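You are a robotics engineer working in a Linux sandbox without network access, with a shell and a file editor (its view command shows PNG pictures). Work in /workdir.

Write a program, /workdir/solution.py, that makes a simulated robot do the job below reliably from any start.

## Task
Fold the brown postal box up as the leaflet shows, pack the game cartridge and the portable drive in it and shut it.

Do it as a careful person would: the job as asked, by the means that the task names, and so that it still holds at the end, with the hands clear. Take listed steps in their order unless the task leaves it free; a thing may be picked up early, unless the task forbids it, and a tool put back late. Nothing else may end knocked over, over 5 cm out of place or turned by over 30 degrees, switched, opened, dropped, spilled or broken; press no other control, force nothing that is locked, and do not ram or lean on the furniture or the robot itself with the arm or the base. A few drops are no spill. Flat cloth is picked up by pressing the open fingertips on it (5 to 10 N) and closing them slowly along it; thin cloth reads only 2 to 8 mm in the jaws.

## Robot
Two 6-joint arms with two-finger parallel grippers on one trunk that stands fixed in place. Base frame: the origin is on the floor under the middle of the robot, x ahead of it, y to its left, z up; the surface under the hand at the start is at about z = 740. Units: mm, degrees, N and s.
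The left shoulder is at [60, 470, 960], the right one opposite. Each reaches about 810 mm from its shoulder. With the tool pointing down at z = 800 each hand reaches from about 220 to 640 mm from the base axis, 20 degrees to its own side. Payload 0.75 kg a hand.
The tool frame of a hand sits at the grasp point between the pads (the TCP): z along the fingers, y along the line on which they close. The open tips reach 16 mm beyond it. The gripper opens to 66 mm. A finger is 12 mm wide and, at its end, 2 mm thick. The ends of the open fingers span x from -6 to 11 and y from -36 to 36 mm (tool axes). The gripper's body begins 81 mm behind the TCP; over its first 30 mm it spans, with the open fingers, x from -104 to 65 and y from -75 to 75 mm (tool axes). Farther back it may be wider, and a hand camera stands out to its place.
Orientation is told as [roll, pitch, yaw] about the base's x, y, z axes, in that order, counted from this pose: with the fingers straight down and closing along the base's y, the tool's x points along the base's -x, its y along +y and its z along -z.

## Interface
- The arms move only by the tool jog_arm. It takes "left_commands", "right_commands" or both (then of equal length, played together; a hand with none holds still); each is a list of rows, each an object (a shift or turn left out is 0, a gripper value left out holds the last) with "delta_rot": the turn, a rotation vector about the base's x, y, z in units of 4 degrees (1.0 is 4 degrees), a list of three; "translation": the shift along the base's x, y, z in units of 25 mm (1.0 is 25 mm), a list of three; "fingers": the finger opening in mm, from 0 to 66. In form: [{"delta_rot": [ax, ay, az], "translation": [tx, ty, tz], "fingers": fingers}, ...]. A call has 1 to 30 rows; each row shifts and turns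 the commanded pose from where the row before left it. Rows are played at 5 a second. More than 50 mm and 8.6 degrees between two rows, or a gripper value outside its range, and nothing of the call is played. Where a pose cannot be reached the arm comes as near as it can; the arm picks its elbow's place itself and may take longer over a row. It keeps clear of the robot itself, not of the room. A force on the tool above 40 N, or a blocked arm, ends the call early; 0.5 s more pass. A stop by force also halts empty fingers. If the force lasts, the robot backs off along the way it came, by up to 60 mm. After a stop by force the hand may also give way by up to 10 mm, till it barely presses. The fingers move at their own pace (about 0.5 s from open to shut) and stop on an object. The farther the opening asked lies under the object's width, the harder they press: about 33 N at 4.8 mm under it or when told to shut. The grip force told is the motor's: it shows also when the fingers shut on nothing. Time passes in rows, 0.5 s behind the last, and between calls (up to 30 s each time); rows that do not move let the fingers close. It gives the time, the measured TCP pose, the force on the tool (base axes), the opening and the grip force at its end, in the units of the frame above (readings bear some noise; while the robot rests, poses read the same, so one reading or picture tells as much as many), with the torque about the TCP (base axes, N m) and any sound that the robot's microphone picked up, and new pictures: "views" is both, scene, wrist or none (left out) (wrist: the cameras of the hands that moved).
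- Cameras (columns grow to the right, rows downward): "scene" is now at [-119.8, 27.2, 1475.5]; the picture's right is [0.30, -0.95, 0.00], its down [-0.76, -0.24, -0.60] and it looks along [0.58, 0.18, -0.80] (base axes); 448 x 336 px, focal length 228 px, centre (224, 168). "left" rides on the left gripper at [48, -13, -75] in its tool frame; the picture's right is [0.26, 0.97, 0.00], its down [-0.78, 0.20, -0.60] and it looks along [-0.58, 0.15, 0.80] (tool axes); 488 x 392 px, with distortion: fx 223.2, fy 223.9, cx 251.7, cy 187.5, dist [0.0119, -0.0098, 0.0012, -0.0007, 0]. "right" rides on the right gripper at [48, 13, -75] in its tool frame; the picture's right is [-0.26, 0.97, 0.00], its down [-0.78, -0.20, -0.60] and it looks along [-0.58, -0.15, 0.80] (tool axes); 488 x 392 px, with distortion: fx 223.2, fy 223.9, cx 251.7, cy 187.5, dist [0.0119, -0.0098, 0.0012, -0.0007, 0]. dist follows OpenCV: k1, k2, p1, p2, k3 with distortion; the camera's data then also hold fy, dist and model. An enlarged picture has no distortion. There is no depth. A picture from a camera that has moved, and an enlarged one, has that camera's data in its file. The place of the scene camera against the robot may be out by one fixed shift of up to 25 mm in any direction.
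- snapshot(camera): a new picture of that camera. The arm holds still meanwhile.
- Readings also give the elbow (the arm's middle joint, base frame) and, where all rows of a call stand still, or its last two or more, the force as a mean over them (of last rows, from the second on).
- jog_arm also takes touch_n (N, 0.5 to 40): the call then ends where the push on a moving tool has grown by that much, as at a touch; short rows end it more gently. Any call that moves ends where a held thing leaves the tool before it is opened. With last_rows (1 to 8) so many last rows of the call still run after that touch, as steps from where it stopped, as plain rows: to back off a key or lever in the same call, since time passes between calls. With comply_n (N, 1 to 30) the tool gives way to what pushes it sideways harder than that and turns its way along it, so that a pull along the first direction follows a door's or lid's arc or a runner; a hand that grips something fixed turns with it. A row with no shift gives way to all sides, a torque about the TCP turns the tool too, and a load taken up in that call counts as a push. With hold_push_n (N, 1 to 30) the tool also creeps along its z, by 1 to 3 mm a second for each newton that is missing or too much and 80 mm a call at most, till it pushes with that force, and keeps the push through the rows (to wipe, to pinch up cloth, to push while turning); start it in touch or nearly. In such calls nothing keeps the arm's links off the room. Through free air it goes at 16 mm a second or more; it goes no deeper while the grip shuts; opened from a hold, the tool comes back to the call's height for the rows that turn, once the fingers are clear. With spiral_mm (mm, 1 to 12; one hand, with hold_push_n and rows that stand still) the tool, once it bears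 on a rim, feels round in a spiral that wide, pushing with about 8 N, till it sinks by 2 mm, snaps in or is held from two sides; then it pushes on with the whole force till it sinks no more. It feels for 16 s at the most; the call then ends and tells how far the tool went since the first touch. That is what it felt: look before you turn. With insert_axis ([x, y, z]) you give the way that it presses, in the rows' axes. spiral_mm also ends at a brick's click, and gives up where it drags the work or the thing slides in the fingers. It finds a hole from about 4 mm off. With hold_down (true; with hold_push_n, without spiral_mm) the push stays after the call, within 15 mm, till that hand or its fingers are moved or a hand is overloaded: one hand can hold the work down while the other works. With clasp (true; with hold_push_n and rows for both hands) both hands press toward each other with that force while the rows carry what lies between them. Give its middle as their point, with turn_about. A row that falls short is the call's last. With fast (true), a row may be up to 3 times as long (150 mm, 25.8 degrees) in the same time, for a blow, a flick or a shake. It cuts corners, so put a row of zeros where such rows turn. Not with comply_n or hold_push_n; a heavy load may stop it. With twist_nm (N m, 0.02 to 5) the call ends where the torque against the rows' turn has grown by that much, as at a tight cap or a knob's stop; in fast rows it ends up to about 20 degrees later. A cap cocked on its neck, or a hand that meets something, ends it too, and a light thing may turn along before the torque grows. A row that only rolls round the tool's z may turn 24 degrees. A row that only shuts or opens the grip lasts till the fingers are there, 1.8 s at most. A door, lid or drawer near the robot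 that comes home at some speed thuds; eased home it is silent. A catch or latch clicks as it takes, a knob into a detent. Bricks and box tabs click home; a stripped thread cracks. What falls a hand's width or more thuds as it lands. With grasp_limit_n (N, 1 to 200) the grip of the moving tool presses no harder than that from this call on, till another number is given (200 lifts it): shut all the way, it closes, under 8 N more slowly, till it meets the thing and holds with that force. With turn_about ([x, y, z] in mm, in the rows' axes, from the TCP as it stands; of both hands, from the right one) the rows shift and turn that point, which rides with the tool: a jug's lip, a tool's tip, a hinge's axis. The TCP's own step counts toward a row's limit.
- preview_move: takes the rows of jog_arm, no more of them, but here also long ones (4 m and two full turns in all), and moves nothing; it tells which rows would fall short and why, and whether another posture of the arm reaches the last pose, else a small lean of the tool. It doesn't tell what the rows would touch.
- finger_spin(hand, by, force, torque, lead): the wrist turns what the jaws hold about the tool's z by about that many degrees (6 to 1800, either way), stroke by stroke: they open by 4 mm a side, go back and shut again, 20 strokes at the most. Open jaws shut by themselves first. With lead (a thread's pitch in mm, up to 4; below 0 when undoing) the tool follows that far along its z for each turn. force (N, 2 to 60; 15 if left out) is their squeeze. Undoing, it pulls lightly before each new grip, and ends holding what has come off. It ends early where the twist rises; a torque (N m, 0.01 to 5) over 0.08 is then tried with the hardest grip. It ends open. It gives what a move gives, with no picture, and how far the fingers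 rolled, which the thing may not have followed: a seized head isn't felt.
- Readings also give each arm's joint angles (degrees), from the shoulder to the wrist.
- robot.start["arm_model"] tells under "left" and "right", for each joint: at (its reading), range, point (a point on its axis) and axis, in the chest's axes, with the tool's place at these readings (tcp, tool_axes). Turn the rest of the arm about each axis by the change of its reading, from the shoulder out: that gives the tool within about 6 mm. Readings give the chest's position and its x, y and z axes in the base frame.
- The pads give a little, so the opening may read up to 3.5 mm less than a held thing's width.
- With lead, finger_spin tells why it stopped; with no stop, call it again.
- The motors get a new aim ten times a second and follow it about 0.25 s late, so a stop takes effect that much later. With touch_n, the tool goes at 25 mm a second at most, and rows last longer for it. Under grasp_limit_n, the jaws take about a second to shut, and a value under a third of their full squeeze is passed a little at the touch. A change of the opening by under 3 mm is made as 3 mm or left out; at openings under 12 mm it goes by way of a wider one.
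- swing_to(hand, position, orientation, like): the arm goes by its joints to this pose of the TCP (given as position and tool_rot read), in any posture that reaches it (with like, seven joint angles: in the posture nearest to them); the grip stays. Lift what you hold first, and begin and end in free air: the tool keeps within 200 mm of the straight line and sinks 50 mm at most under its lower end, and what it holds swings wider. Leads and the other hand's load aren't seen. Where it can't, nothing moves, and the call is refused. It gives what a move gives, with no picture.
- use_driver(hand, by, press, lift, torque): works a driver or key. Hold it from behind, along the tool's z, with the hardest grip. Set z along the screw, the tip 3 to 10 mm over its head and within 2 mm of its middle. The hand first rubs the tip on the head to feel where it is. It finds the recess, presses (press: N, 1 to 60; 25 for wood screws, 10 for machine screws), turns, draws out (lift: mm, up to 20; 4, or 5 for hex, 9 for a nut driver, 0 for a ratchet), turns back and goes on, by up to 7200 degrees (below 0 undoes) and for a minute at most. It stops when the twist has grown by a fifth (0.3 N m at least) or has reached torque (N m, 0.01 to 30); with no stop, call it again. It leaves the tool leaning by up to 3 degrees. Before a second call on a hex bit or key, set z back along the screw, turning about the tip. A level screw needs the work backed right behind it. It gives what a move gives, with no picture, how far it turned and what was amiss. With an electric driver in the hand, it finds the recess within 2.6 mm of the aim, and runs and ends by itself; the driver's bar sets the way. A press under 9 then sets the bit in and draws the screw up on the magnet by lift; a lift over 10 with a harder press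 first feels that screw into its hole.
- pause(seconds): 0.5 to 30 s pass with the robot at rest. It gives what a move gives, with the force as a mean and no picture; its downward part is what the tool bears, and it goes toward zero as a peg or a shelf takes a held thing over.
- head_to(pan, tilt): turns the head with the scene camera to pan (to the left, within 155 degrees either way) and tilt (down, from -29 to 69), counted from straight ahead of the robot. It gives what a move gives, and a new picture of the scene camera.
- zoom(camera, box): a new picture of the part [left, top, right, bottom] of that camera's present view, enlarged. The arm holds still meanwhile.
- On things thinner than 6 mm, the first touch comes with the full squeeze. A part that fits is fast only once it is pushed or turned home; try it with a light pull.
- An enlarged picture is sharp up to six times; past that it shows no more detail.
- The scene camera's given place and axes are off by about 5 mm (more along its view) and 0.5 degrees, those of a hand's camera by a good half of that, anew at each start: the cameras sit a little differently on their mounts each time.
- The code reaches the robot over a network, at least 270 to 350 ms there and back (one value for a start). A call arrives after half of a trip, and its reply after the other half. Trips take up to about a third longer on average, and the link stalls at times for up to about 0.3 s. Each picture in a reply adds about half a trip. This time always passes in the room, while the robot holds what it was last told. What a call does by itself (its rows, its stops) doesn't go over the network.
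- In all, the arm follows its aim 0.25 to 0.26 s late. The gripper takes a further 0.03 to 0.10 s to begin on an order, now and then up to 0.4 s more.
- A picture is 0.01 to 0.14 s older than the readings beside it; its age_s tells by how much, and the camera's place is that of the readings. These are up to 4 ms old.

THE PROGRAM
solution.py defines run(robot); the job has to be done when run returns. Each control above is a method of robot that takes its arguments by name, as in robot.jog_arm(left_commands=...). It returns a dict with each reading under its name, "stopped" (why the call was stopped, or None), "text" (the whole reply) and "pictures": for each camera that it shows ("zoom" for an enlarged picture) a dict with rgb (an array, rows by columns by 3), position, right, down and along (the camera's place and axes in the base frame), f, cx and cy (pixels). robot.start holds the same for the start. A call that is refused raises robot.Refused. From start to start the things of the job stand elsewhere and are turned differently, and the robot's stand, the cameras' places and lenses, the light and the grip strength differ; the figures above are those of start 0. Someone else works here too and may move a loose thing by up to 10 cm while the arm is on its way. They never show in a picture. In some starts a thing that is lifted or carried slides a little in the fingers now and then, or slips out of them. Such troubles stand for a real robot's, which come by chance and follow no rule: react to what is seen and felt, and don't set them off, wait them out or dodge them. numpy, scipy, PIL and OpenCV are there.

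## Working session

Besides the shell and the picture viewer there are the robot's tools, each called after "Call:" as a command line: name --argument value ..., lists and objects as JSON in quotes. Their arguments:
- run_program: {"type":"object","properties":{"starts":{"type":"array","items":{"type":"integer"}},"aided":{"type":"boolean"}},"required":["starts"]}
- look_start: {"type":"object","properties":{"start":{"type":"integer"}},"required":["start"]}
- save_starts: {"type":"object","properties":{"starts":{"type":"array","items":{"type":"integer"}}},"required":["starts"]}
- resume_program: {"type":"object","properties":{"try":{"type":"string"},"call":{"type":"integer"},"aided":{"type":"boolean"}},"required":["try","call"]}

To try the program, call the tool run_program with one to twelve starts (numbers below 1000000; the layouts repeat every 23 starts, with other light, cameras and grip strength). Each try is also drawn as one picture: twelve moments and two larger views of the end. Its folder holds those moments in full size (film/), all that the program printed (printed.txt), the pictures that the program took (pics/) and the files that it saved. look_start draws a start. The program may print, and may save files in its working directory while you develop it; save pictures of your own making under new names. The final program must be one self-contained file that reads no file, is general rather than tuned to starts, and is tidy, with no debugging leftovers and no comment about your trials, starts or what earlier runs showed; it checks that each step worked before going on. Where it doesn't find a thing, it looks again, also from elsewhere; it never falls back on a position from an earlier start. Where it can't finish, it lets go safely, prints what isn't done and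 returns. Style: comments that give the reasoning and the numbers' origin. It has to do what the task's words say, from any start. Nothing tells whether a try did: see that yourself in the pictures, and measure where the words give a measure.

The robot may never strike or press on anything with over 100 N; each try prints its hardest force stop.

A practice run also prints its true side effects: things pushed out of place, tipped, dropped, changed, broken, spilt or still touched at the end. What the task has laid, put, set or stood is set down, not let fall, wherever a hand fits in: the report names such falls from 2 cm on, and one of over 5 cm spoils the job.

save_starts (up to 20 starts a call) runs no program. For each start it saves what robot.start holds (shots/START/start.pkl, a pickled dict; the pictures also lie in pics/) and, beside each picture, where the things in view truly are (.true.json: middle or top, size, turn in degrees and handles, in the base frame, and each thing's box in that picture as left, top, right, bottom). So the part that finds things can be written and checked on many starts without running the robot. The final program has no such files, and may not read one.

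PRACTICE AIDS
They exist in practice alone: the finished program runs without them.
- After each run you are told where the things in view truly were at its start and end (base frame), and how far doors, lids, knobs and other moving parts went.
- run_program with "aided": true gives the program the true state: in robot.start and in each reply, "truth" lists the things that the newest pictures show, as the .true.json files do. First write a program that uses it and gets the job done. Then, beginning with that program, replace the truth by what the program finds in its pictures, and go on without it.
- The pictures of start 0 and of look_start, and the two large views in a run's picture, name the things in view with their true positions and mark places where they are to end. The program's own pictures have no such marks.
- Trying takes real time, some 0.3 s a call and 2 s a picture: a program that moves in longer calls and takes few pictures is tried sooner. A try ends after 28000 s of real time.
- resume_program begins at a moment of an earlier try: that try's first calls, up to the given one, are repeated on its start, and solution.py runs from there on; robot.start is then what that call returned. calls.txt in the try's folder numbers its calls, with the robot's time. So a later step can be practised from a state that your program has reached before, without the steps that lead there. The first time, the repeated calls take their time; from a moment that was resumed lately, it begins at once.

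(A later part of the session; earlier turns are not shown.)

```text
truly, parts that move: brown postal box left side turns from 90 (shut) to 0 (open) degrees: -0 at the start, -0 to 149.8 on the way, 89.7 at the end; brown postal box left front ear turns from 90 (shut) to 0 (open) degrees: -0 at the start, -39.9 to 150.2 on the way, 89.6 at the end; brown postal box left back ear turns from 90 (shut) to 0 (open) degrees: 0 at the start, -39.9 to 156.2 on the way, 89.8 at the end; brown postal box front wall turns from 90 (shut) to 0 (open) degrees: -0 at the start, -0 to 90.6 on the way, 89.4 at the end; brown postal box wall top turns from 90 (shut) to 0 (open) degrees: -0 at the start, -0 to 98.4 on the way, 88.1 at the end; brown postal box back wall turns from 90 (shut) to 0 (open) degrees: -0 at the start, -0.8 to 90.5 on the way, 87.5 at the end; brown postal box inner wall turns from 90 (shut) to 0 (open) degrees: 0 at the start, 0 to 109.5 on the way, 91.1 at the end; brown postal box left lid wing turns from 90 (shut) to 0 (open) degrees: 0 at the start, 0 to 154.9 on the way, 92 at the end
Done: find the box
Could not fold the side: stopped in row 10 (left hand): the force on the tool passed its limit at 40 N (the readings are from after the stop); th
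Done: fold up the sides
Done: turn in the ears
Done: raise the front wall
Done: roll it over and lock its tabs
Done: fold the wings and the flap
Done: raise the back wall
Done: pack the cartridge and the drive
Done: shut the lid

start 122: the program ran to its end; ended at 1177 s after 557 calls; force stops 1, the hardest at 40 N; side effects: none; picture: runs/085_start122/film.png
truly, at the start (base frame, mm): brown postal box middle [360.0, 288.0, 741.0], turned -62.0 degrees; game cartridge middle [339.0, -12.0, 748.0], turned 168.0 degrees; brown postal box inside top [361.0, 288.0, 743.0], turned -62.0 degrees; portable drive middle [506.0, 93.0, 748.0], turned -80.0 degrees; video plug middle [431.0, -102.0, 745.0], turned -90.0 degrees; video lead middle [310.0, -130.0, 743.0]; video plug middle [431.0, -158.0, 745.0], turned -90.0 degrees; brown postal box right front ear middle [332.0, 148.0, 741.0], turned to -0.0 degrees (shut 90.0, open 0.0); network plug middle [435.0, -235.0, 746.0], turned -90.0 degrees; brown postal box right side middle [412.0, 190.0, 741.0], turned to 0.0 degrees (shut 90.0, open 0.0); brown postal box left side middle [308.0, 385.0, 741.0], turned to 0.0 degrees (shut 90.0, open 0.0); brown postal box back wall middle [438.0, 329.0, 741.0], turned to -0.0 degrees (shut 90.0, open 0.0); network lead middle [312.0, -263.0, 743.0]; brown postal box left back ear middle [385.0, 426.0, 741.0], turned to 0.0 degrees (shut 90.0, open 0.0); brown postal box front wall middle [282.0, 246.0, 741.0], turned to -0.0 degrees (shut 90.0, open 0.0); brown postal box left front ear middle [228.0, 343.0, 741.0], turned to -0.0 degrees (shut 90.0, open 0.0)
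truly, at the end (base frame, mm): brown postal box middle [397.0, 239.0, 741.0], turned -7.0 degrees; game cartridge middle [366.0, 246.0, 751.0], turned -98.0 degrees; brown postal box inside top [397.0, 241.0, 743.0], turned -7.0 degrees; portable drive middle [431.0, 235.0, 751.0], turned -97.0 degrees; network lead middle [312.0, -263.0, 743.0]; network plug middle [435.0, -291.0, 746.0], turned -90.0 degrees; network plug middle [435.0, -235.0, 746.0], turned -90.0 degrees; brown postal box left back ear middle [346.0, 307.0, 765.0], turned to 89.4 degrees (shut 90.0, open 0.0); brown postal box back wall middle [405.0, 304.0, 766.0], turned to 87.4 degrees (shut 90.0, open 0.0); brown postal box lid middle [398.0, 247.0, 789.0], turned to 93.2 degrees (shut 90.0, open 0.0); brown postal box right back ear middle [464.0, 293.0, 766.0], turned to 89.4 degrees (shut 90.0, open 0.0); video plug middle [431.0, -158.0, 745.0], turned -90.0 degrees; video lead middle [310.0, -130.0, 743.0]; brown postal box left lid wing middle [316.0, 254.0, 771.0], turned to 90.3 degrees (shut 90.0, open 0.0); brown postal box left side middle [311.0, 250.0, 766.0], turned to 89.9 degrees (shut 90.0, open 0.0); video plug middle [431.0, -102.0, 745.0], turned -90.0 degrees
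truly, parts that move: brown postal box right front ear turns from 90 (shut) to 0 (open) degrees: -0 at the start, -29.2 to 150.9 on the way, 89.6 at the end; brown postal box right side turns from 90 (shut) to 0 (open) degrees: 0 at the start, 0 to 147.1 on the way, 89.5 at the end; brown postal box left side turns from 90 (shut) to 0 (open) degrees: 0 at the start, 0 to 159.6 on the way, 89.9 at the end; brown postal box back wall turns from 90 (shut) to 0 (open) degrees: -0 at the start, -1.5 to 90.5 on the way, 87.4 at the end; brown postal box left back ear turns from 90 (shut) to 0 (open) degrees: 0 at the start, -74.4 to 155.2 on the way, 89.4 at the end; brown postal box front wall turns from 90 (shut) to 0 (open) degrees: -0 at the start, -0 to 90.6 on the way, 89.4 at the end; brown postal box left front ear turns from 90 (shut) to 0 (open) degrees: -0 at the start, -74.5 to 147.1 on the way, 89.6 at the end; brown postal box wall top turns from 90 (shut) to 0 (open) degrees: -0 at the start, -0 to 98.4 on the way, 88.5 at the end
Done: find the box
Done: fold up the sides
Could not fold an ear: stopped in row 4 (left hand): the force on the tool passed its limit at 40 N (the readings are from after the stop); the
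Done: turn in the ears
Done: raise the front wall
Done: roll it over and lock its tabs
Done: fold the wings and the flap
Done: raise the back wall
Done: pack the cartridge and the drive
Done: shut the lid

start 129: the program ran to its end; ended at 1234 s after 596 calls; force stops 0; side effects: none; picture: runs/085_start129/film.png
truly, at the start (base frame, mm): brown postal box middle [392.0, 242.0, 741.0], turned 12.0 degrees; game cartridge middle [302.0, 2.0, 748.0], turned -68.0 degrees; brown postal box inside top [392.0, 244.0, 743.0], turned 12.0 degrees; portable drive middle [439.0, 8.0, 748.0], turned -21.0 degrees; video plug middle [430.0, -102.0, 745.0], turned -90.0 degrees; brown postal box lid middle [356.0, 410.0, 741.0], turned to -0.0 degrees (shut 90.0, open 0.0); video lead middle [310.0, -130.0, 743.0]; brown postal box inner wall middle [423.0, 103.0, 741.0], turned to 0.0 degrees (shut 90.0, open 0.0); brown postal box back wall middle [374.0, 329.0, 741.0], turned to -0.0 degrees (shut 90.0, open 0.0); brown postal box lid flap middle [339.0, 486.0, 741.0], turned to 0.0 degrees (shut 90.0, open 0.0); brown postal box right lid wing middle [453.0, 434.0, 741.0], turned to 0.0 degrees (shut 90.0, open 0.0); brown postal box left front ear middle [304.0, 131.0, 741.0], turned to -0.0 degrees (shut 90.0, open 0.0); video plug middle [430.0, -158.0, 745.0], turned -90.0 degrees; brown postal box left lid wing middle [258.0, 391.0, 741.0], turned to 0.0 degrees (shut 90.0, open 0.0); brown postal box wall top middle [417.0, 129.0, 741.0], turned to -0.0 degrees (shut 90.0, open 0.0); brown postal box right back ear middle [482.0, 352.0, 741.0], turned to 0.0 degrees (shut 90.0, open 0.0)
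truly, at the end (base frame, mm): brown postal box middle [400.0, 246.0, 741.0], turned -6.0 degrees; game cartridge middle [369.0, 249.0, 751.0], turned -96.0 degrees; brown postal box inside top [400.0, 247.0, 743.0], turned -6.0 degrees; portable drive middle [435.0, 242.0, 751.0], turned 83.0 degrees; network lead middle [312.0, -263.0, 743.0]; network plug middle [434.0, -291.0, 746.0], turned -90.0 degrees; network plug middle [434.0, -235.0, 746.0], turned -90.0 degrees; brown postal box left back ear middle [347.0, 312.0, 765.0], turned to 89.7 degrees (shut 90.0, open 0.0); brown postal box back wall middle [407.0, 310.0, 766.0], turned to 87.4 degrees (shut 90.0, open 0.0); brown postal box lid middle [401.0, 253.0, 789.0], turned to 93.1 degrees (shut 90.0, open 0.0); brown postal box right back ear middle [466.0, 300.0, 766.0], turned to 89.5 degrees (shut 90.0, open 0.0); video plug middle [430.0, -158.0, 745.0], turned -90.0 degrees; video lead middle [310.0, -130.0, 743.0]; brown postal box left lid wing middle [319.0, 259.0, 771.0], turned to 91.6 degrees (shut 90.0, open 0.0); brown postal box left side middle [314.0, 255.0, 766.0], turned to 90.1 degrees (shut 90.0, open 0.0); video plug middle [430.0, -102.0, 745.0], turned -90.0 degrees
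truly, parts that move: brown postal box lid turns from 90 (shut) to 0 (open) degrees: -0 at the start, -0.6 to 93.1 on the way, 93.1 at the end; brown postal box inner wall turns from 90 (shut) to 0 (open) degrees: 0 at the start, 0 to 108 on the way, 90.4 at the end; brown postal box back wall turns from 90 (shut) to 0 (open) degrees: -0 at the start, -1.4 to 90.6 on the way, 87.4 at the end; brown postal box lid flap turns from 90 (shut) to 0 (open) degrees: 0 at the start, -0.1 to 125.4 on the way, 86.5 at the end; brown postal box right lid wing turns from 90 (shut) to 0 (open) degrees: 0 at the start, 0 to 155.5 on the way, 92.5 at the end; brown postal box left front ear turns from 90 (shut) to 0 (open) degrees: -0 at the start, -74.4 to 143.9 on the way, 89.6 at the end; brown postal box left lid wing turns from 90 (shut) to 0 (open) degrees: 0 at the start, 0 to 154.4 on the way, 91.6 at the end; brown postal box wall top turns from 90 (shut) to 0 (open) degrees: -0 at the start, -0 to 98.5 on the way, 88.7 at the end
Done: find the box
Done: fold up the sides
Could not fold an ear: the fingers closed to 0.0 mm
Could not fold an ear: the fingers closed to 0.0 mm
Could not fold an ear: the fingers closed to 0.0 mm
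Done: turn in the ears
Done: raise the front wall
Done: roll it over and lock its tabs
Done: fold the wings and the flap
Done: raise the back wall
Done: pack the cartridge and the drive
Done: shut the lid

start 130: the program ran to its end; ended at 979 s after 465 calls; force stops 0; side effects: none; picture: runs/085_start130/film.png
truly, at the start (base frame, mm): brown postal box middle [349.0, 244.0, 741.0], turned -87.0 degrees; game cartridge middle [360.0, 19.0, 748.0], turned -142.0 degrees; brown postal box inside top [351.0, 244.0, 743.0], turned -87.0 degrees; portable drive middle [549.0, 74.0, 748.0], turned 50.0 degrees; left lock ring middle [439.0, -820.0, 774.0], turned -90.0 degrees; new stick module middle [439.0, -820.0, 775.0], turned -89.0 degrees; brown postal box left back ear middle [431.0, 358.0, 741.0], turned to 0.0 degrees (shut 90.0, open 0.0); brown postal box left side middle [344.0, 354.0, 741.0], turned to 0.0 degrees (shut 90.0, open 0.0); gamepad faceplate middle [445.0, -840.0, 776.0], turned -90.0 degrees; modular gamepad shell middle [428.0, -840.0, 761.0], turned -90.0 degrees; right lock ring middle [439.0, -860.0, 774.0], turned -90.0 degrees; right stick module middle [439.0, -860.0, 775.0], turned -91.0 degrees; brown postal box left lid wing middle [518.0, 352.0, 741.0], turned to 0.0 degrees (shut 90.0, open 0.0); brown postal box left front ear middle [254.0, 350.0, 741.0], turned to -0.0 degrees (shut 90.0, open 0.0); brown postal box back wall middle [437.0, 248.0, 741.0], turned to -0.0 degrees (shut 90.0, open 0.0); brown postal box lid middle [520.0, 252.0, 741.0], turned to -0.0 degrees (shut 90.0, open 0.0)
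truly, at the end (base frame, mm): brown postal box middle [431.0, 261.0, 741.0], turned -6.0 degrees; game cartridge middle [399.0, 265.0, 751.0], turned 85.0 degrees; brown postal box inside top [432.0, 262.0, 743.0], turned -6.0 degrees; portable drive middle [463.0, 257.0, 751.0], turned -96.0 degrees; network lead middle [312.0, -263.0, 743.0]; network plug middle [434.0, -291.0, 746.0], turned -90.0 degrees; network plug middle [434.0, -235.0, 746.0], turned -90.0 degrees; brown postal box left back ear middle [378.0, 327.0, 766.0], turned to 89.5 degrees (shut 90.0, open 0.0); brown postal box back wall middle [438.0, 325.0, 766.0], turned to 87.6 degrees (shut 90.0, open 0.0); brown postal box lid middle [432.0, 268.0, 787.0], turned to 94.9 degrees (shut 90.0, open 0.0); video plug middle [430.0, -158.0, 745.0], turned -90.0 degrees; brown postal box right back ear middle [497.0, 315.0, 765.0], turned to 89.6 degrees (shut 90.0, open 0.0); video lead middle [310.0, -130.0, 743.0]; brown postal box left lid wing middle [351.0, 274.0, 769.0], turned to 92.3 degrees (shut 90.0, open 0.0); brown postal box left side middle [345.0, 269.0, 766.0], turned to 89.8 degrees (shut 90.0, open 0.0); video plug middle [430.0, -102.0, 745.0], turned -90.0 degrees
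truly, parts that move: brown postal box left back ear turns from 90 (shut) to 0 (open) degrees: 0 at the start, -63.7 to 154.4 on the way, 89.5 at the end; brown postal box left side turns from 90 (shut) to 0 (open) degrees: 0 at the start, 0 to 156.2 on the way, 89.8 at the end; brown postal box left lid wing turns from 90 (shut) to 0 (open) degrees: 0 at the start, 0 to 155.1 on the way, 92.3 at the end; brown postal box left front ear turns from 90 (shut) to 0 (open) degrees: -0 at the start, -63.8 to 149.1 on the way, 89.6 at the end; brown postal box back wall turns from 90 (shut) to 0 (open) degrees: -0 at the start, -0.8 to 90.5 on the way, 87.6 at the end; brown postal box lid turns from 90 (shut) to 0 (open) degrees: -0 at the start, -0.2 to 94.9 on the way, 94.9 at the end; brown postal box front wall turns from 90 (shut) to 0 (open) degrees: -0 at the start, -0 to 90.6 on the way, 89.4 at the end; brown postal box wall top turns from 90 (shut) to 0 (open) degrees: -0 at the start, -0 to 98.4 on the way, 87.3 at the end
Done: find the box
Done: fold up the sides
Done: turn in the ears
Done: raise the front wall
Done: roll it over and lock its tabs
Done: fold the wings and the flap
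Done: raise the back wall
Done: pack the cartridge and the drive
Done: shut the lid

start 131: the program ran to its end; ended at 916 s after 412 calls; force stops 1, the hardest at 40 N; side effects: none; picture: runs/085_start131/film.png
truly, at the start (base frame, mm): brown postal box middle [317.0, 251.0, 741.0], turned -84.0 degrees; game cartridge middle [335.0, 34.0, 748.0], turned -109.0 degrees; brown postal box inside top [319.0, 251.0, 743.0], turned -84.0 degrees; portable drive middle [608.0, 95.0, 748.0], turned 127.0 degrees; new stick module middle [440.0, -820.0, 775.0], turned -89.0 degrees; gamepad faceplate middle [445.0, -840.0, 776.0], turned -90.0 degrees; brown postal box left back ear middle [393.0, 369.0, 741.0], turned to 0.0 degrees (shut 90.0, open 0.0); modular gamepad shell middle [429.0, -840.0, 761.0], turned -90.0 degrees; brown postal box left side middle [306.0, 361.0, 741.0], turned to 0.0 degrees (shut 90.0, open 0.0); right stick module middle [439.0, -860.0, 775.0], turned -91.0 degrees; brown postal box left lid wing middle [480.0, 367.0, 741.0], turned to 0.0 degrees (shut 90.0, open 0.0); network plug middle [435.0, -291.0, 746.0], turned -90.0 degrees; brown postal box left front ear middle [217.0, 352.0, 741.0], turned to -0.0 degrees (shut 90.0, open 0.0); brown postal box back wall middle [405.0, 259.0, 741.0], turned to -0.0 degrees (shut 90.0, open 0.0); brown postal box lid middle [487.0, 267.0, 741.0], turned to -0.0 degrees (shut 90.0, open 0.0); leaflet middle [674.0, -840.0, 873.0], turned -90.0 degrees
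truly, at the end (base frame, mm): brown postal box middle [411.0, 246.0, 741.0], turned -7.0 degrees; game cartridge middle [378.0, 250.0, 751.0], turned 83.0 degrees; brown postal box inside top [411.0, 248.0, 743.0], turned -7.0 degrees; portable drive middle [445.0, 247.0, 751.0], turned -97.0 degrees; network lead middle [312.0, -263.0, 743.0]; network plug middle [435.0, -291.0, 746.0], turned -90.0 degrees; network plug middle [435.0, -235.0, 746.0], turned -90.0 degrees; brown postal box left back ear middle [359.0, 313.0, 766.0], turned to 89.4 degrees (shut 90.0, open 0.0); brown postal box back wall middle [418.0, 311.0, 766.0], turned to 87.4 degrees (shut 90.0, open 0.0); video plug middle [431.0, -158.0, 745.0], turned -90.0 degrees; brown postal box lid middle [412.0, 253.0, 789.0], turned to 93.5 degrees (shut 90.0, open 0.0); brown postal box right back ear middle [477.0, 300.0, 766.0], turned to 89.4 degrees (shut 90.0, open 0.0); video lead middle [310.0, -130.0, 743.0]; brown postal box left lid wing middle [330.0, 260.0, 771.0], turned to 88.8 degrees (shut 90.0, open 0.0); brown postal box left side middle [325.0, 256.0, 766.0], turned to 89.7 degrees (shut 90.0, open 0.0); video plug middle [431.0, -102.0, 745.0], turned -90.0 degrees
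truly, parts that move: brown postal box left back ear turns from 90 (shut) to 0 (open) degrees: 0 at the start, -51 to 155.9 on the way, 89.4 at the end; brown postal box left side turns from 90 (shut) to 0 (open) degrees: 0 at the start, 0 to 152.7 on the way, 89.7 at the end; brown postal box left lid wing turns from 90 (shut) to 0 (open) degrees: 0 at the start, 0 to 149.7 on the way, 88.8 at the end; brown postal box left front ear turns from 90 (shut) to 0 (open) degrees: -0 at the start, -51.1 to 150.5 on the way, 89.6 at the end; brown postal box back wall turns from 90 (shut) to 0 (open) degrees: -0 at the start, -0.7 to 90.5 on the way, 87.4 at the end; brown postal box lid turns from 90 (shut) to 0 (open) degrees: -0 at the start, -0.2 to 93.5 on the way, 93.5 at the end; brown postal box front wall turns from 90 (shut) to 0 (open) degrees: -0 at the start, -0 to 91.1 on the way, 89.4 at the end; brown postal box right side turns from 90 (shut) to 0 (open) degrees: 0 at the start, 0 to 142 on the way, 89.5 at the end
Done: find the box
Could not fold the side: stopped in row 10 (left hand): the force on the tool passed its limit at 40 N (the readings are from after the stop); th
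Done: fold up the sides
Done: turn in the ears
Done: raise the front wall
Done: roll it over and lock its tabs
Done: fold the wings and the flap
Done: raise the back wall
Done: pack the cartridge and the drive
Done: shut the lid

start 132: the program ran to its end; ended at 975 s after 447 calls; force stops 0; side effects: none; picture: runs/085_start132/film.png
truly, at the start (base frame, mm): brown postal box middle [460.0, 299.0, 741.0], turned 63.0 degrees; game cartridge middle [328.0, -26.0, 748.0], turned -15.0 degrees; brown postal box inside top [458.0, 300.0, 743.0], turned 63.0 degrees; portable drive middle [541.0, 34.0, 748.0], turned -21.0 degrees; video plug middle [430.0, -102.0, 745.0], turned -90.0 degrees; video lead middle [310.0, -130.0, 743.0]; brown postal box lid middle [307.0, 378.0, 741.0], turned to -0.0 degrees (shut 90.0, open 0.0); video plug middle [430.0, -158.0, 745.0], turned -90.0 degrees; brown postal box right lid wing middle [351.0, 468.0, 741.0], turned to 0.0 degrees (shut 90.0, open 0.0); brown postal box back wall middle [381.0, 340.0, 741.0], turned to -0.0 degrees (shut 90.0, open 0.0); brown postal box lid flap middle [238.0, 414.0, 741.0], turned to 0.0 degrees (shut 90.0, open 0.0); brown postal box right back ear middle [432.0, 438.0, 741.0], turned to 0.0 degrees (shut 90.0, open 0.0); brown postal box left lid wing middle [259.0, 290.0, 741.0], turned to 0.0 degrees (shut 90.0, open 0.0); brown postal box left side middle [409.0, 201.0, 741.0], turned to -0.0 degrees (shut 90.0, open 0.0); brown postal box left front ear middle [489.0, 160.0, 741.0], turned to -0.0 degrees (shut 90.0, open 0.0); brown postal box left back ear middle [331.0, 241.0, 741.0], turned to 0.0 degrees (shut 90.0, open 0.0)
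truly, at the end (base frame, mm): brown postal box middle [418.0, 261.0, 741.0], turned -6.0 degrees; game cartridge middle [386.0, 267.0, 751.0], turned -96.0 degrees; brown postal box inside top [418.0, 263.0, 743.0], turned -6.0 degrees; portable drive middle [451.0, 257.0, 751.0], turned 84.0 degrees; network lead middle [312.0, -263.0, 743.0]; network plug middle [434.0, -291.0, 746.0], turned -90.0 degrees; brown postal box left back ear middle [365.0, 328.0, 766.0], turned to 89.7 degrees (shut 90.0, open 0.0); network plug middle [434.0, -235.0, 746.0], turned -90.0 degrees; brown postal box back wall middle [425.0, 326.0, 766.0], turned to 87.5 degrees (shut 90.0, open 0.0); brown postal box lid middle [419.0, 268.0, 788.0], turned to 93.6 degrees (shut 90.0, open 0.0); brown postal box right back ear middle [484.0, 316.0, 766.0], turned to 89.8 degrees (shut 90.0, open 0.0); brown postal box left lid wing middle [338.0, 274.0, 771.0], turned to 92.5 degrees (shut 90.0, open 0.0); video plug middle [430.0, -158.0, 745.0], turned -90.0 degrees; video lead middle [310.0, -130.0, 743.0]; brown postal box left side middle [332.0, 270.0, 766.0], turned to 89.6 degrees (shut 90.0, open 0.0); brown postal box right lid wing middle [500.0, 258.0, 771.0], turned to 90.3 degrees (shut 90.0, open 0.0)
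truly, parts that move: brown postal box lid turns from 90 (shut) to 0 (open) degrees: -0 at the start, -0.1 to 93.6 on the way, 93.6 at the end; brown postal box right lid wing turns from 90 (shut) to 0 (open) degrees: 0 at the start, 0 to 151.8 on the way, 90.3 at the end; brown postal box back wall turns from 90 (shut) to 0 (open) degrees: -0 at the start, -0.8 to 90.5 on the way, 87.5 at the end; brown postal box lid flap turns from 90 (shut) to 0 (open) degrees: 0 at the start, 0 to 126.7 on the way, 86.1 at the end; brown postal box right back ear turns from 90 (shut) to 0 (open) degrees: 0 at the start, -26.5 to 154.6 on the way, 89.8 at the end; brown postal box left lid wing turns from 90 (shut) to 0 (open) degrees: 0 at the start, 0 to 155.7 on the way, 92.5 at the end; brown postal box left side turns from 90 (shut) to 0 (open) degrees: -0 at the start, -0 to 148.8 on the way, 89.6 at the end; brown postal box left front ear turns from 90 (shut) to 0 (open) degrees: -0 at the start, -30.3 to 149.9 on the way, 89.6 at the end
Done: find the box
Done: fold up the sides
Done: turn in the ears
Done: raise the front wall
Done: roll it over and lock its tabs
Done: fold the wings and the flap
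Done: raise the back wall
Done: pack the cartridge and the drive
Done: shut the lid

start 133: the program ran to its end; ended at 1040 s after 471 calls; force stops 0; side effects: none; picture: runs/085_start133/film.png
truly, at the start (base frame, mm): brown postal box middle [433.0, 377.0, 741.0], turned -124.0 degrees; game cartridge middle [283.0, 152.0, 748.0], turned 83.0 degrees; brown postal box inside top [435.0, 376.0, 743.0], turned -124.0 degrees; portable drive middle [442.0, -9.0, 748.0], turned -50.0 degrees; video lead middle [310.0, -130.0, 743.0]; video plug middle [430.0, -102.0, 745.0], turned -90.0 degrees; brown postal box wall top middle [337.0, 441.0, 741.0], turned to -0.0 degrees (shut 90.0, open 0.0); brown postal box inner wall middle [315.0, 457.0, 741.0], turned to 0.0 degrees (shut 90.0, open 0.0); brown postal box front wall middle [360.0, 426.0, 741.0], turned to -0.0 degrees (shut 90.0, open 0.0); brown postal box left front ear middle [421.0, 519.0, 741.0], turned to -0.0 degrees (shut 90.0, open 0.0); video plug middle [430.0, -158.0, 745.0], turned -90.0 degrees; brown postal box left side middle [495.0, 468.0, 741.0], turned to -0.0 degrees (shut 90.0, open 0.0); brown postal box right front ear middle [297.0, 336.0, 741.0], turned to -0.0 degrees (shut 90.0, open 0.0); brown postal box right side middle [371.0, 285.0, 741.0], turned to -0.0 degrees (shut 90.0, open 0.0); network lead middle [312.0, -263.0, 743.0]; network plug middle [434.0, -235.0, 746.0], turned -90.0 degrees
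truly, at the end (base frame, mm): brown postal box middle [419.0, 259.0, 741.0], turned -5.0 degrees; game cartridge middle [385.0, 265.0, 751.0], turned -95.0 degrees; brown postal box inside top [419.0, 261.0, 743.0], turned -5.0 degrees; portable drive middle [452.0, 259.0, 751.0], turned -95.0 degrees; network lead middle [312.0, -263.0, 743.0]; network plug middle [434.0, -291.0, 746.0], turned -90.0 degrees; network plug middle [434.0, -235.0, 746.0], turned -90.0 degrees; brown postal box left back ear middle [365.0, 325.0, 766.0], turned to 89.4 degrees (shut 90.0, open 0.0); brown postal box back wall middle [425.0, 324.0, 766.0], turned to 87.4 degrees (shut 90.0, open 0.0); brown postal box lid middle [420.0, 266.0, 789.0], turned to 93.3 degrees (shut 90.0, open 0.0); brown postal box right back ear middle [484.0, 315.0, 766.0], turned to 89.5 degrees (shut 90.0, open 0.0); video plug middle [430.0, -158.0, 745.0], turned -90.0 degrees; brown postal box left lid wing middle [339.0, 270.0, 771.0], turned to 92.8 degrees (shut 90.0, open 0.0); video lead middle [310.0, -130.0, 743.0]; brown postal box left side middle [333.0, 266.0, 766.0], turned to 89.5 degrees (shut 90.0, open 0.0); video plug middle [430.0, -102.0, 745.0], turned -90.0 degrees
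truly, parts that move: brown postal box wall top turns from 90 (shut) to 0 (open) degrees: -0 at the start, -0.1 to 98.3 on the way, 87.4 at the end; brown postal box inner wall turns from 90 (shut) to 0 (open) degrees: 0 at the start, 0 to 107.5 on the way, 91.8 at the end; brown postal box front wall turns from 90 (shut) to 0 (open) degrees: -0 at the start, -0 to 90.6 on the way, 89.4 at the end; brown postal box left front ear turns from 90 (shut) to 0 (open) degrees: -0 at the start, -63.9 to 149.7 on the way, 89.6 at the end; brown postal box left side turns from 90 (shut) to 0 (open) degrees: -0 at the start, -0 to 156.2 on the way, 89.5 at the end; brown postal box right front ear turns from 90 (shut) to 0 (open) degrees: -0 at the start, -31.4 to 151.6 on the way, 89.6 at the end; brown postal box right side turns from 90 (shut) to 0 (open) degrees: -0 at the start, -0 to 147.6 on the way, 89.5 at the end; brown postal box back wall turns from 90 (shut) to 0 (open) degrees: -0 at the start, -0.9 to 90.5 on the way, 87.4 at the end
Done: find the box
Done: fold up the sides
Done: turn in the ears
Done: raise the front wall
Done: roll it over and lock its tabs
Done: fold the wings and the flap
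Done: raise the back wall
Done: pack the cartridge and the drive
Done: shut the lid

start 135: the program ran to its end; ended at 901 s after 424 calls; force stops 0; side effects: none; picture: runs/085_start135/film.png
truly, at the start (base frame, mm): brown postal box middle [403.0, 299.0, 741.0], turned 0.0 degrees; game cartridge middle [425.0, 71.0, 748.0], turned 82.0 degrees; brown postal box inside top [403.0, 301.0, 743.0], turned 0.0 degrees; portable drive middle [379.0, -37.0, 748.0], turned 175.0 degrees; brown postal box left back ear middle [293.0, 387.0, 741.0], turned to 0.0 degrees (shut 90.0, open 0.0); brown postal box left lid wing middle [304.0, 473.0, 741.0], turned to 0.0 degrees (shut 90.0, open 0.0); brown postal box back wall middle [403.0, 387.0, 741.0], turned to -0.0 degrees (shut 90.0, open 0.0); brown postal box left side middle [292.0, 299.0, 741.0], turned to -0.0 degrees (shut 90.0, open 0.0); brown postal box lid middle [404.0, 470.0, 741.0], turned to -0.0 degrees (shut 90.0, open 0.0); video lead middle [310.0, -130.0, 743.0]; brown postal box lid flap middle [404.0, 549.0, 741.0], turned to 0.0 degrees (shut 90.0, open 0.0); brown postal box left front ear middle [292.0, 209.0, 741.0], turned to -0.0 degrees (shut 90.0, open 0.0); video plug middle [430.0, -102.0, 745.0], turned -90.0 degrees; brown postal box right back ear middle [514.0, 386.0, 741.0], turned to 0.0 degrees (shut 90.0, open 0.0); brown postal box right lid wing middle [503.0, 473.0, 741.0], turned to 0.0 degrees (shut 90.0, open 0.0); brown postal box front wall middle [403.0, 211.0, 741.0], turned to -0.0 degrees (shut 90.0, open 0.0)
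truly, at the end (base frame, mm): brown postal box middle [420.0, 252.0, 741.0], turned -6.0 degrees; game cartridge middle [388.0, 258.0, 751.0], turned -97.0 degrees; brown postal box inside top [421.0, 253.0, 743.0], turned -6.0 degrees; portable drive middle [455.0, 251.0, 751.0], turned -96.0 degrees; network lead middle [312.0, -263.0, 743.0]; network plug middle [434.0, -291.0, 746.0], turned -90.0 degrees; network plug middle [434.0, -235.0, 746.0], turned -90.0 degrees; brown postal box left back ear middle [367.0, 318.0, 766.0], turned to 89.5 degrees (shut 90.0, open 0.0); brown postal box back wall middle [427.0, 316.0, 766.0], turned to 87.4 degrees (shut 90.0, open 0.0); brown postal box lid middle [421.0, 259.0, 789.0], turned to 92.9 degrees (shut 90.0, open 0.0); brown postal box right back ear middle [486.0, 306.0, 766.0], turned to 89.4 degrees (shut 90.0, open 0.0); video plug middle [430.0, -158.0, 745.0], turned -90.0 degrees; brown postal box left lid wing middle [340.0, 264.0, 771.0], turned to 91.6 degrees (shut 90.0, open 0.0); video lead middle [310.0, -130.0, 743.0]; brown postal box left side middle [334.0, 260.0, 766.0], turned to 89.4 degrees (shut 90.0, open 0.0); video plug middle [430.0, -102.0, 745.0], turned -90.0 degrees
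truly, parts that move: brown postal box left back ear turns from 90 (shut) to 0 (open) degrees: 0 at the start, -25.9 to 156.3 on the way, 89.5 at the end; brown postal box left lid wing turns from 90 (shut) to 0 (open) degrees: 0 at the start, 0 to 154.2 on the way, 91.6 at the end; brown postal box back wall turns from 90 (shut) to 0 (open) degrees: -0 at the start, -0.8 to 90.5 on the way, 87.4 at the end; brown postal box left side turns from 90 (shut) to 0 (open) degrees: -0 at the start, -0 to 145.6 on the way, 89.4 at the end; brown postal box lid turns from 90 (shut) to 0 (open) degrees: -0 at the start, -0.2 to 92.9 on the way, 92.9 at the end; brown postal box lid flap turns from 90 (shut) to 0 (open) degrees: 0 at the start, 0 to 125.8 on the way, 86.8 at the end; brown postal box left front ear turns from 90 (shut) to 0 (open) degrees: -0 at the start, -26 to 150.6 on the way, 89.6 at the end; brown postal box right back ear turns from 90 (shut) to 0 (open) degrees: 0 at the start, -25.3 to 156.2 on the way, 89.4 at the end
Done: find the box
Done: fold up the sides
Done: turn in the ears
Done: raise the front wall
Done: roll it over and lock its tabs
Done: fold the wings and the flap
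Done: raise the back wall
Done: pack the cartridge and the drive
Done: shut the lid

start 136: the program ran to its end; ended at 1319 s after 680 calls; force stops 1, the hardest at 40 N; side effects: none; picture: runs/085_start136/film.png
truly, at the start (base frame, mm): brown postal box middle [425.0, 278.0, 741.0], turned -80.0 degrees; game cartridge middle [392.0, 24.0, 748.0], turned 74.0 degrees; brown postal box inside top [427.0, 279.0, 743.0], turned -80.0 degrees; portable drive middle [517.0, 81.0, 748.0], turned 142.0 degrees; left lock ring middle [439.0, -820.0, 774.0], turned -90.0 degrees; new stick module middle [439.0, -820.0, 775.0], turned -89.0 degrees; gamepad faceplate middle [445.0, -840.0, 776.0], turned -90.0 degrees; modular gamepad shell middle [428.0, -840.0, 761.0], turned -90.0 degrees; brown postal box left front ear middle [318.0, 372.0, 741.0], turned to -0.0 degrees (shut 90.0, open 0.0); right lock ring middle [439.0, -860.0, 774.0], turned -90.0 degrees; right stick module middle [439.0, -860.0, 775.0], turned -91.0 degrees; brown postal box left side middle [407.0, 387.0, 741.0], turned to -0.0 degrees (shut 90.0, open 0.0); brown postal box front wall middle [338.0, 264.0, 741.0], turned to -0.0 degrees (shut 90.0, open 0.0); brown postal box wall top middle [311.0, 259.0, 741.0], turned to -0.0 degrees (shut 90.0, open 0.0); brown postal box inner wall middle [285.0, 255.0, 741.0], turned to 0.0 degrees (shut 90.0, open 0.0); brown postal box left back ear middle [493.0, 402.0, 741.0], turned to 0.0 degrees (shut 90.0, open 0.0)
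truly, at the end (base frame, mm): brown postal box middle [400.0, 242.0, 741.0], turned -6.0 degrees; game cartridge middle [367.0, 247.0, 751.0], turned -96.0 degrees; brown postal box inside top [400.0, 243.0, 743.0], turned -6.0 degrees; portable drive middle [664.0, 40.0, 748.0], turned 79.0 degrees; brown postal box lid flap middle [421.0, 425.0, 872.0], turned to 54.8 degrees (shut 90.0, open 0.0); brown postal box left lid wing middle [334.0, 384.0, 828.0], turned to 92.3 degrees (shut 90.0, open 0.0); brown postal box lid middle [416.0, 384.0, 813.0], turned to 0.3 degrees (shut 90.0, open 0.0); brown postal box right lid wing middle [497.0, 365.0, 828.0], turned to 89.4 degrees (shut 90.0, open 0.0); network lead middle [312.0, -263.0, 743.0]; network plug middle [434.0, -291.0, 746.0], turned -90.0 degrees; network plug middle [434.0, -235.0, 746.0], turned -90.0 degrees; brown postal box left back ear middle [347.0, 308.0, 766.0], turned to 90.6 degrees (shut 90.0, open 0.0); brown postal box back wall middle [409.0, 323.0, 758.0], turned to 41.9 degrees (shut 90.0, open 0.0); video plug middle [430.0, -158.0, 745.0], turned -90.0 degrees; brown postal box right back ear middle [466.0, 295.0, 765.0], turned to 89.8 degrees (shut 90.0, open 0.0); video lead middle [310.0, -130.0, 743.0]
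truly, parts that move: brown postal box left front ear turns from 90 (shut) to 0 (open) degrees: -0 at the start, -64.6 to 149.6 on the way, 89.6 at the end; brown postal box left side turns from 90 (shut) to 0 (open) degrees: -0 at the start, -0 to 156.5 on the way, 89.6 at the end; brown postal box front wall turns from 90 (shut) to 0 (open) degrees: -0 at the start, -0 to 90.6 on the way, 89.4 at the end; brown postal box wall top turns from 90 (shut) to 0 (open) degrees: -0 at the start, -0.1 to 98.4 on the way, 87 at the end; brown postal box inner wall turns from 90 (shut) to 0 (open) degrees: 0 at the start, 0 to 109.1 on the way, 92.1 at the end; brown postal box left back ear turns from 90 (shut) to 0 (open) degrees: 0 at the start, -64.5 to 155.5 on the way, 90.6 at the end; brown postal box left lid wing turns from 90 (shut) to 0 (open) degrees: 0 at the start, 0 to 155.4 on the way, 92.3 at the end; brown postal box back wall turns from 90 (shut) to 0 (open) degrees: -0 at the start, -0.7 to 90 on the way, 41.9 at the end
Done: find the box
Done: fold up the sides
Done: turn in the ears
Done: raise the front wall
Done: roll it over and lock its tabs
Could not fold the wing: stopped in row 1 (left hand): the force on the tool passed its limit at 40 N (the readings are from after the stop); the
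Done: fold the wings and the flap
Done: raise the back wall
Could not pack the portable drive: out of reach
Could not pack the portable drive: out of reach
Could not pack the portable drive: out of reach
Could not pack the portable drive: out of reach
Could not pack the portable drive: out of reach
Could not pack the portable drive: out of reach
Could not pack the portable drive: out of reach
Could not pack the portable drive: out of reach
Could not pack the portable drive: out of reach
Could not pack the portable drive: out of reach
Could not pack the portable drive: out of reach
Could not pack the portable drive: out of reach
Stopped: could not pack the portable drive. Not done: pack the cartridge and the drive; shut the lid

start 117: the program ran to its end; ended at 938 s after 429 calls; force stops 0; side effects: none; picture: runs/085_start117/film.png
truly, at the start (base frame, mm): brown postal box middle [459.0, 327.0, 741.0], turned 29.0 degrees; game cartridge middle [341.0, 6.0, 748.0], turned -138.0 degrees; brown postal box inside top [458.0, 328.0, 743.0], turned 29.0 degrees; portable drive middle [514.0, 60.0, 748.0], turned -163.0 degrees; left lock ring middle [439.0, -820.0, 774.0], turned -90.0 degrees; new stick module middle [439.0, -820.0, 775.0], turned -89.0 degrees; gamepad faceplate middle [445.0, -840.0, 776.0], turned -90.0 degrees; modular gamepad shell middle [428.0, -840.0, 761.0], turned -90.0 degrees; right lock ring middle [439.0, -860.0, 774.0], turned -90.0 degrees; right stick module middle [439.0, -860.0, 775.0], turned -91.0 degrees; brown postal box left lid wing middle [287.0, 430.0, 741.0], turned to 0.0 degrees (shut 90.0, open 0.0); brown postal box lid middle [376.0, 476.0, 741.0], turned to -0.0 degrees (shut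 90.0, open 0.0); brown postal box back wall middle [416.0, 404.0, 741.0], turned to -0.0 degrees (shut 90.0, open 0.0); brown postal box left back ear middle [320.0, 350.0, 741.0], turned to 0.0 degrees (shut 90.0, open 0.0); network plug middle [434.0, -291.0, 746.0], turned -90.0 degrees; brown postal box lid flap middle [337.0, 545.0, 741.0], turned to 0.0 degrees (shut 90.0, open 0.0)
truly, at the end (base frame, mm): brown postal box middle [406.0, 250.0, 741.0], turned -7.0 degrees; game cartridge middle [374.0, 257.0, 751.0], turned 83.0 degrees; brown postal box inside top [407.0, 251.0, 743.0], turned -7.0 degrees; portable drive middle [441.0, 245.0, 751.0], turned -97.0 degrees; network lead middle [312.0, -263.0, 743.0]; network plug middle [434.0, -291.0, 746.0], turned -90.0 degrees; network plug middle [434.0, -235.0, 746.0], turned -90.0 degrees; brown postal box left back ear middle [355.0, 318.0, 766.0], turned to 89.4 degrees (shut 90.0, open 0.0); brown postal box back wall middle [415.0, 314.0, 766.0], turned to 87.6 degrees (shut 90.0, open 0.0); brown postal box lid middle [407.0, 257.0, 787.0], turned to 95.2 degrees (shut 90.0, open 0.0); video plug middle [430.0, -158.0, 745.0], turned -90.0 degrees; brown postal box right back ear middle [473.0, 302.0, 766.0], turned to 89.4 degrees (shut 90.0, open 0.0); video lead middle [310.0, -130.0, 743.0]; brown postal box left lid wing middle [326.0, 265.0, 769.0], turned to 92.3 degrees (shut 90.0, open 0.0); brown postal box left side middle [321.0, 261.0, 766.0], turned to 89.8 degrees (shut 90.0, open 0.0); video plug middle [430.0, -102.0, 745.0], turned -90.0 degrees
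truly, parts that move: brown postal box left lid wing turns from 90 (shut) to 0 (open) degrees: 0 at the start, 0 to 155.4 on the way, 92.3 at the end; brown postal box lid turns from 90 (shut) to 0 (open) degrees: -0 at the start, -0.2 to 95.2 on the way, 95.2 at the end; brown postal box back wall turns from 90 (shut) to 0 (open) degrees: -0 at the start, -0.8 to 90.5 on the way, 87.6 at the end; brown postal box left back ear turns from 90 (shut) to 0 (open) degrees: 0 at the start, -58.7 to 155.4 on the way, 89.4 at the end; brown postal box lid flap turns from 90 (shut) to 0 (open) degrees: 0 at the start, -0.2 to 120.3 on the way, 84.5 at the end; brown postal box left side turns from 90 (shut) to 0 (open) degrees: -0 at the start, -0 to 154.8 on the way, 89.8 at the end; brown postal box right lid wing turns from 90 (shut) to 0 (open) degrees: 0 at the start, 0 to 153 on the way, 90.9 at the end; brown postal box right back ear turns from 90 (shut) to 0 (open) degrees: 0 at the start, -28.2 to 152.7 on the way, 89.4 at the end
Done: find the box
Done: fold up the sides
Done: turn in the ears
Done: raise the front wall
Done: roll it over and lock its tabs
Done: fold the wings and the flap
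Done: raise the back wall
Done: pack the cartridge and the drive
Done: shut the lid
```

```bash
cd /workdir; ls runs/085_start136 runs/085_start136/film; ls runs/085_start136/pics | tail -45 | tr '\n' ' '; tail -150 runs/085_start136/calls.txt | awk '{printf "%s:%s ", $1,$4}'; grep -n "def travel" -A40 src/c_arm.py; grep -n "def overlook" -A14 src/d_poses.py; grep -n "def press_pose" -A10 src/d_poses.py; grep -n "def item_pose" -A10 src/d_poses.py; grep -n "def ease" -A32 src/c_arm.py
```

```text
runs/085_start136:
calls.txt
film
film.png
pics
printed.txt
solution.py

runs/085_start136/film:
00_0s.png
01_46s.png
02_80s.png
03_136s.png
04_214s.png
05_300s.png
06_462s.png
07_605s.png
08_750s.png
09_927s.png
10_1088s.png
11_1319s.png
620_left.png 624_zoom.json 624_zoom.png 628_left.json 628_left.png 636_left.json 636_left.png 640_zoom.json 640_zoom.png 644_left.json 644_left.png 652_left.json 652_left.png 656_zoom.json 656_zoom.png 660_left.json 660_left.png 669_left.json 669_left.png 673_zoom.json 673_zoom.png 677_left.json 677_left.png 685_left.json 685_left.png 689_zoom.json 689_zoom.png 693_left.json 693_left.png 701_left.json 701_left.png 705_zoom.json 705_zoom.png 710_left.json 710_left.png 718_left.json 718_left.png 722_zoom.json 722_zoom.png 726_left.json 726_left.png 734_left.json 734_left.png 738_zoom.json 738_zoom.png 531:jog_arm 532:zoom 533:jog_arm 534:swing_to 535:jog_arm 536:snapshot 537:jog_arm 538:jog_arm 539:swing_to 540:jog_arm 541:jog_arm 542:swing_to 543:jog_arm 544:snapshot 545:jog_arm 546:swing_to 547:jog_arm 548:zoom 549:jog_arm 550:swing_to 551:jog_arm 552:snapshot 553:jog_arm 554:jog_arm 555:swing_to 556:jog_arm 557:jog_arm 558:swing_to 559:jog_arm 560:snapshot 561:jog_arm 562:swing_to 563:jog_arm 564:zoom 565:jog_arm 566:swing_to 567:jog_arm 568:snapshot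 569:jog_arm 570:jog_arm 571:swing_to 572:jog_arm 573:jog_arm 574:swing_to 575:jog_arm 576:snapshot 577:jog_arm 578:swing_to 579:jog_arm 580:zoom 581:jog_arm 582:swing_to 583:jog_arm 584:snapshot 585:jog_arm 586:jog_arm 587:swing_to 588:jog_arm 589:jog_arm 590:swing_to 591:jog_arm 592:snapshot 593:jog_arm 594:swing_to 595:jog_arm 596:zoom 597:jog_arm 598:swing_to 599:jog_arm 600:snapshot 601:jog_arm 602:jog_arm 603:swing_to 604:jog_arm 605:jog_arm 606:swing_to 607:jog_arm 608:snapshot 609:jog_arm 610:swing_to 611:jog_arm 612:zoom 613:jog_arm 614:swing_to 615:jog_arm 616:snapshot 617:jog_arm 618:jog_arm 619:swing_to 620:jog_arm 621:jog_arm 622:swing_to 623:jog_arm 624:snapshot 625:jog_arm 626:swing_to 627:jog_arm 628:zoom 629:jog_arm 630:swing_to 631:jog_arm 632:snapshot 633:jog_arm 634:jog_arm 635:swing_to 636:jog_arm 637:jog_arm 638:swing_to 639:jog_arm 640:snapshot 641:jog_arm 642:swing_to 643:jog_arm 644:zoom 645:jog_arm 646:swing_to 647:jog_arm 648:snapshot 649:jog_arm 650:jog_arm 651:swing_to 652:jog_arm 653:jog_arm 654:swing_to 655:jog_arm 656:snapshot 657:jog_arm 658:swing_to 659:jog_arm 660:zoom 661:jog_arm 662:swing_to 663:jog_arm 664:snapshot 665:jog_arm 666:jog_arm 667:swing_to 668:jog_arm 669:jog_arm 670:swing_to 671:jog_arm 672:snapshot 673:jog_arm 674:swing_to 675:jog_arm 676:zoom 677:jog_arm 678:jog_arm 679:swing_to 680:jog_arm 251:    def travel(self, end, opening, height=850):
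252-        """Take the empty hand to a pose, over the box if it is far."""
253-        here = self.pose
254-        if (apart(here, end) > [70, 40]).any():
255-            if here.p[2] < height - 5:
256-                self.line(shifted(here, UP * (height - here.p[2])), 25)
257-            self.swing(shifted(end, UP * max(height - end.p[2], 0)), opening, FULL_GRIP)
258-            self.anchor_command()
259-        self.line(end, 18, opening, FULL_GRIP)
260-
261-    def anchor_command(self):
262-        """Rows are relative, so the robot is told now and then where they are thought to have led."""
263-        angles = Rotation.from_matrix(self.command.R @ DOWN).as_euler('xyz', degrees=True)
264-        with contextlib.suppress(Halted):
265-            self.call('swing_to', hand='left', position=self.command.p.tolist(), orientation=angles.tolist(),
266-                      like=np.insert(self.q * JOINT_SIGNS, 2, 0).tolist())
267-
268-    def view(self):
269-        picture = self.call('snapshot', camera='left')['pictures']['left']
270-        self.mount = self.mount or find_mount(picture, self.opening)
271-        view, pose = View(picture), self.pose
272-        view.p, view.R, view.anchor = pose.p + pose.R @ self.mount[0], pose.R @ self.mount[1], pose.p
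273-        view.hide_stand()
274-        view.hide_fingers(pose.p, pose.R, self.opening)
275-        return view
276-
277-    def fit_offsets(self, sightings):
278-        """Joint offsets and shift from (joint readings, tool pose as seen, its doubt) sightings."""
279-        x, spread = np.r_[self.offset, self.shift], np.array([2, 1, 1, 2.5, 2.5, 2.5, 40, 40, 15])
280-        for _ in range(3):
281-            H, pull = np.diag(spread ** -2.0), -x / spread ** 2
282-            for q, seen, doubt in sightings:
283-                pose = forward(q + x[:6])[0]
284-                J = np.c_[jacobian(q + x[:6]), np.eye(6)[:, :3]] / doubt[:, None]
285-                H += J.T @ J
286-                pull += J.T @ (np.r_[seen.p - pose.p - x[6:], turn_between(pose.R, seen.R)] / doubt)
287-            x = x + np.linalg.solve(H, pull)
288-        self.offset, self.shift = x[:6], x[6:]
289-
290-
45:def overlook(point, z):
46-    """A pose within easy reach from which the hand camera, which looks outward, sees round a point."""
47-    out = np.r_[point[:2] - SHOULDER[:2], 0]
48-    wanted = SHOULDER + unit(out) * np.clip(norm(out) - 70, 290, 520)
49-    p = np.array([max(wanted[0], 310), min(wanted[1], 480), z])  # clear of the stand and the wall
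50-    return Pose(p, tool_axes(-UP, np.cross(UP, unit(out) * 70 + wanted - p)))
51-
52-
53-def press_pose(point, heading, tilt=0):
54-    """Both fingertips side by side at a point, the hand leaning by `tilt` so as to point along `heading`."""
55-    ahead, aside = rotv(UP * heading).T[:2]
56-    R = tool_axes(ahead * sind(tilt) - UP * cosd(tilt), aside)
57-    return tips_at(point + R[:, 0] * TIP_HALF_WIDTH * np.sign(R[2, 0]) * (tilt != 0), R)
58-
59-
53:def press_pose(point, heading, tilt=0):
54-    """Both fingertips side by side at a point, the hand leaning by `tilt` so as to point along `heading`."""
55-    ahead, aside = rotv(UP * heading).T[:2]
56-    R = tool_axes(ahead * sind(tilt) - UP * cosd(tilt), aside)
57-    return tips_at(point + R[:, 0] * TIP_HALF_WIDTH * np.sign(R[2, 0]) * (tilt != 0), R)
58-
59-
60-def side_pose(box, name, flip, z):
61-    """The fingers astride the middle of a raised side, which leans out a little."""
62-    crease = Crease(box, name)
63-    return tips_at(crease.at(3, z), tool_axes(-UP, crease.out * flip))
89:def item_pose(place, turn, z):
90-    """The fingers across an item's short side."""
91-    return press_pose(np.r_[place[:2], z], place[2] + turn)
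92-
93-
94-def lid_pose(box, flip, reach, lean=None, opening=None, press=0, by_flap=False):
95-    """A fingertip on the outside of the lid and one on the flap, each `reach` from their crease, and
96-    the opening. With another lean or opening only the one on the lid (or the flap) is in its place."""
97-    rear = box.at('lid', (0, LID_Y - reach, -HALF_T))
98-    front = box.at('flap', (0, LID_Y + reach, -HALF_T))
99-    chord, ahead = front - rear, -box.R[:, 1]
153:    def ease(self, poses):
154-        """The least margin along poses to joint ends, a straight wrist or elbow, and the room."""
155-        way = self.plan(poses)
156-        if way is None or abs(np.diff(way[:, [3, 5]], axis=0)).max(initial=0) > 150:
157-            return -99
158-        x, y, z = np.concatenate([BODY @ pose.R.T + pose.p for pose in poses]).T
159-        room = min((z - TABLE).min(), np.maximum(x - STAND_X, z - STAND_TOP - 15).min(), (BODY_MAX_Y - y).min())
160-        return min((way - JOINT_MIN).min(), (JOINT_MAX - way).min(), way[:, 4].min() - 15, way[:, 2].min() - 20, room)
161-
162-    def easiest(self, options, poses_of):
163-        """The option whose poses leave the arm the most room."""
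164-        eases = [self.ease(poses_of(option)) for option in options]
165-        if max(eases) < 0:
166-            raise Halted('out of reach')
167-        return options[np.argmax(eases)]
168-
169-    def friction_force(self, a, b):
170-        """The force that the joints' friction adds to a push while the tool goes from a to b."""
171-        way = [self.joints_for(pose, self.q) for pose in (a, b)]
172-        J = jacobian(way[0]) * np.repeat([np.degrees(1e-3), 1], 3)[:, None]
173-        return -np.linalg.solve(J.T, FRICTION * STIFFNESS * np.sign(way[1] - way[0]))[:3]
174-
175-    def spring(self, q, pose):
176-        """How far each joint has to be aimed beyond its angle for the tool to exert the pose's force."""
177-        J = jacobian(q + self.offset)
178-        moment = np.cross(pose.at - self.pose_at(q).p, pose.force)
179-        return (np.degrees(J[:3].T @ pose.force) + J[3:].T @ moment) / 1000 / STIFFNESS
180-
181-    def rows(self, way):
182-        """Rows for (joints, spring, opening) steps, aiming past the sag and the friction."""
183-        rows, last = [], self.q
184-        for q, spring, opening in way:
185-            if rows or (spring is not None and self.pressing):
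```

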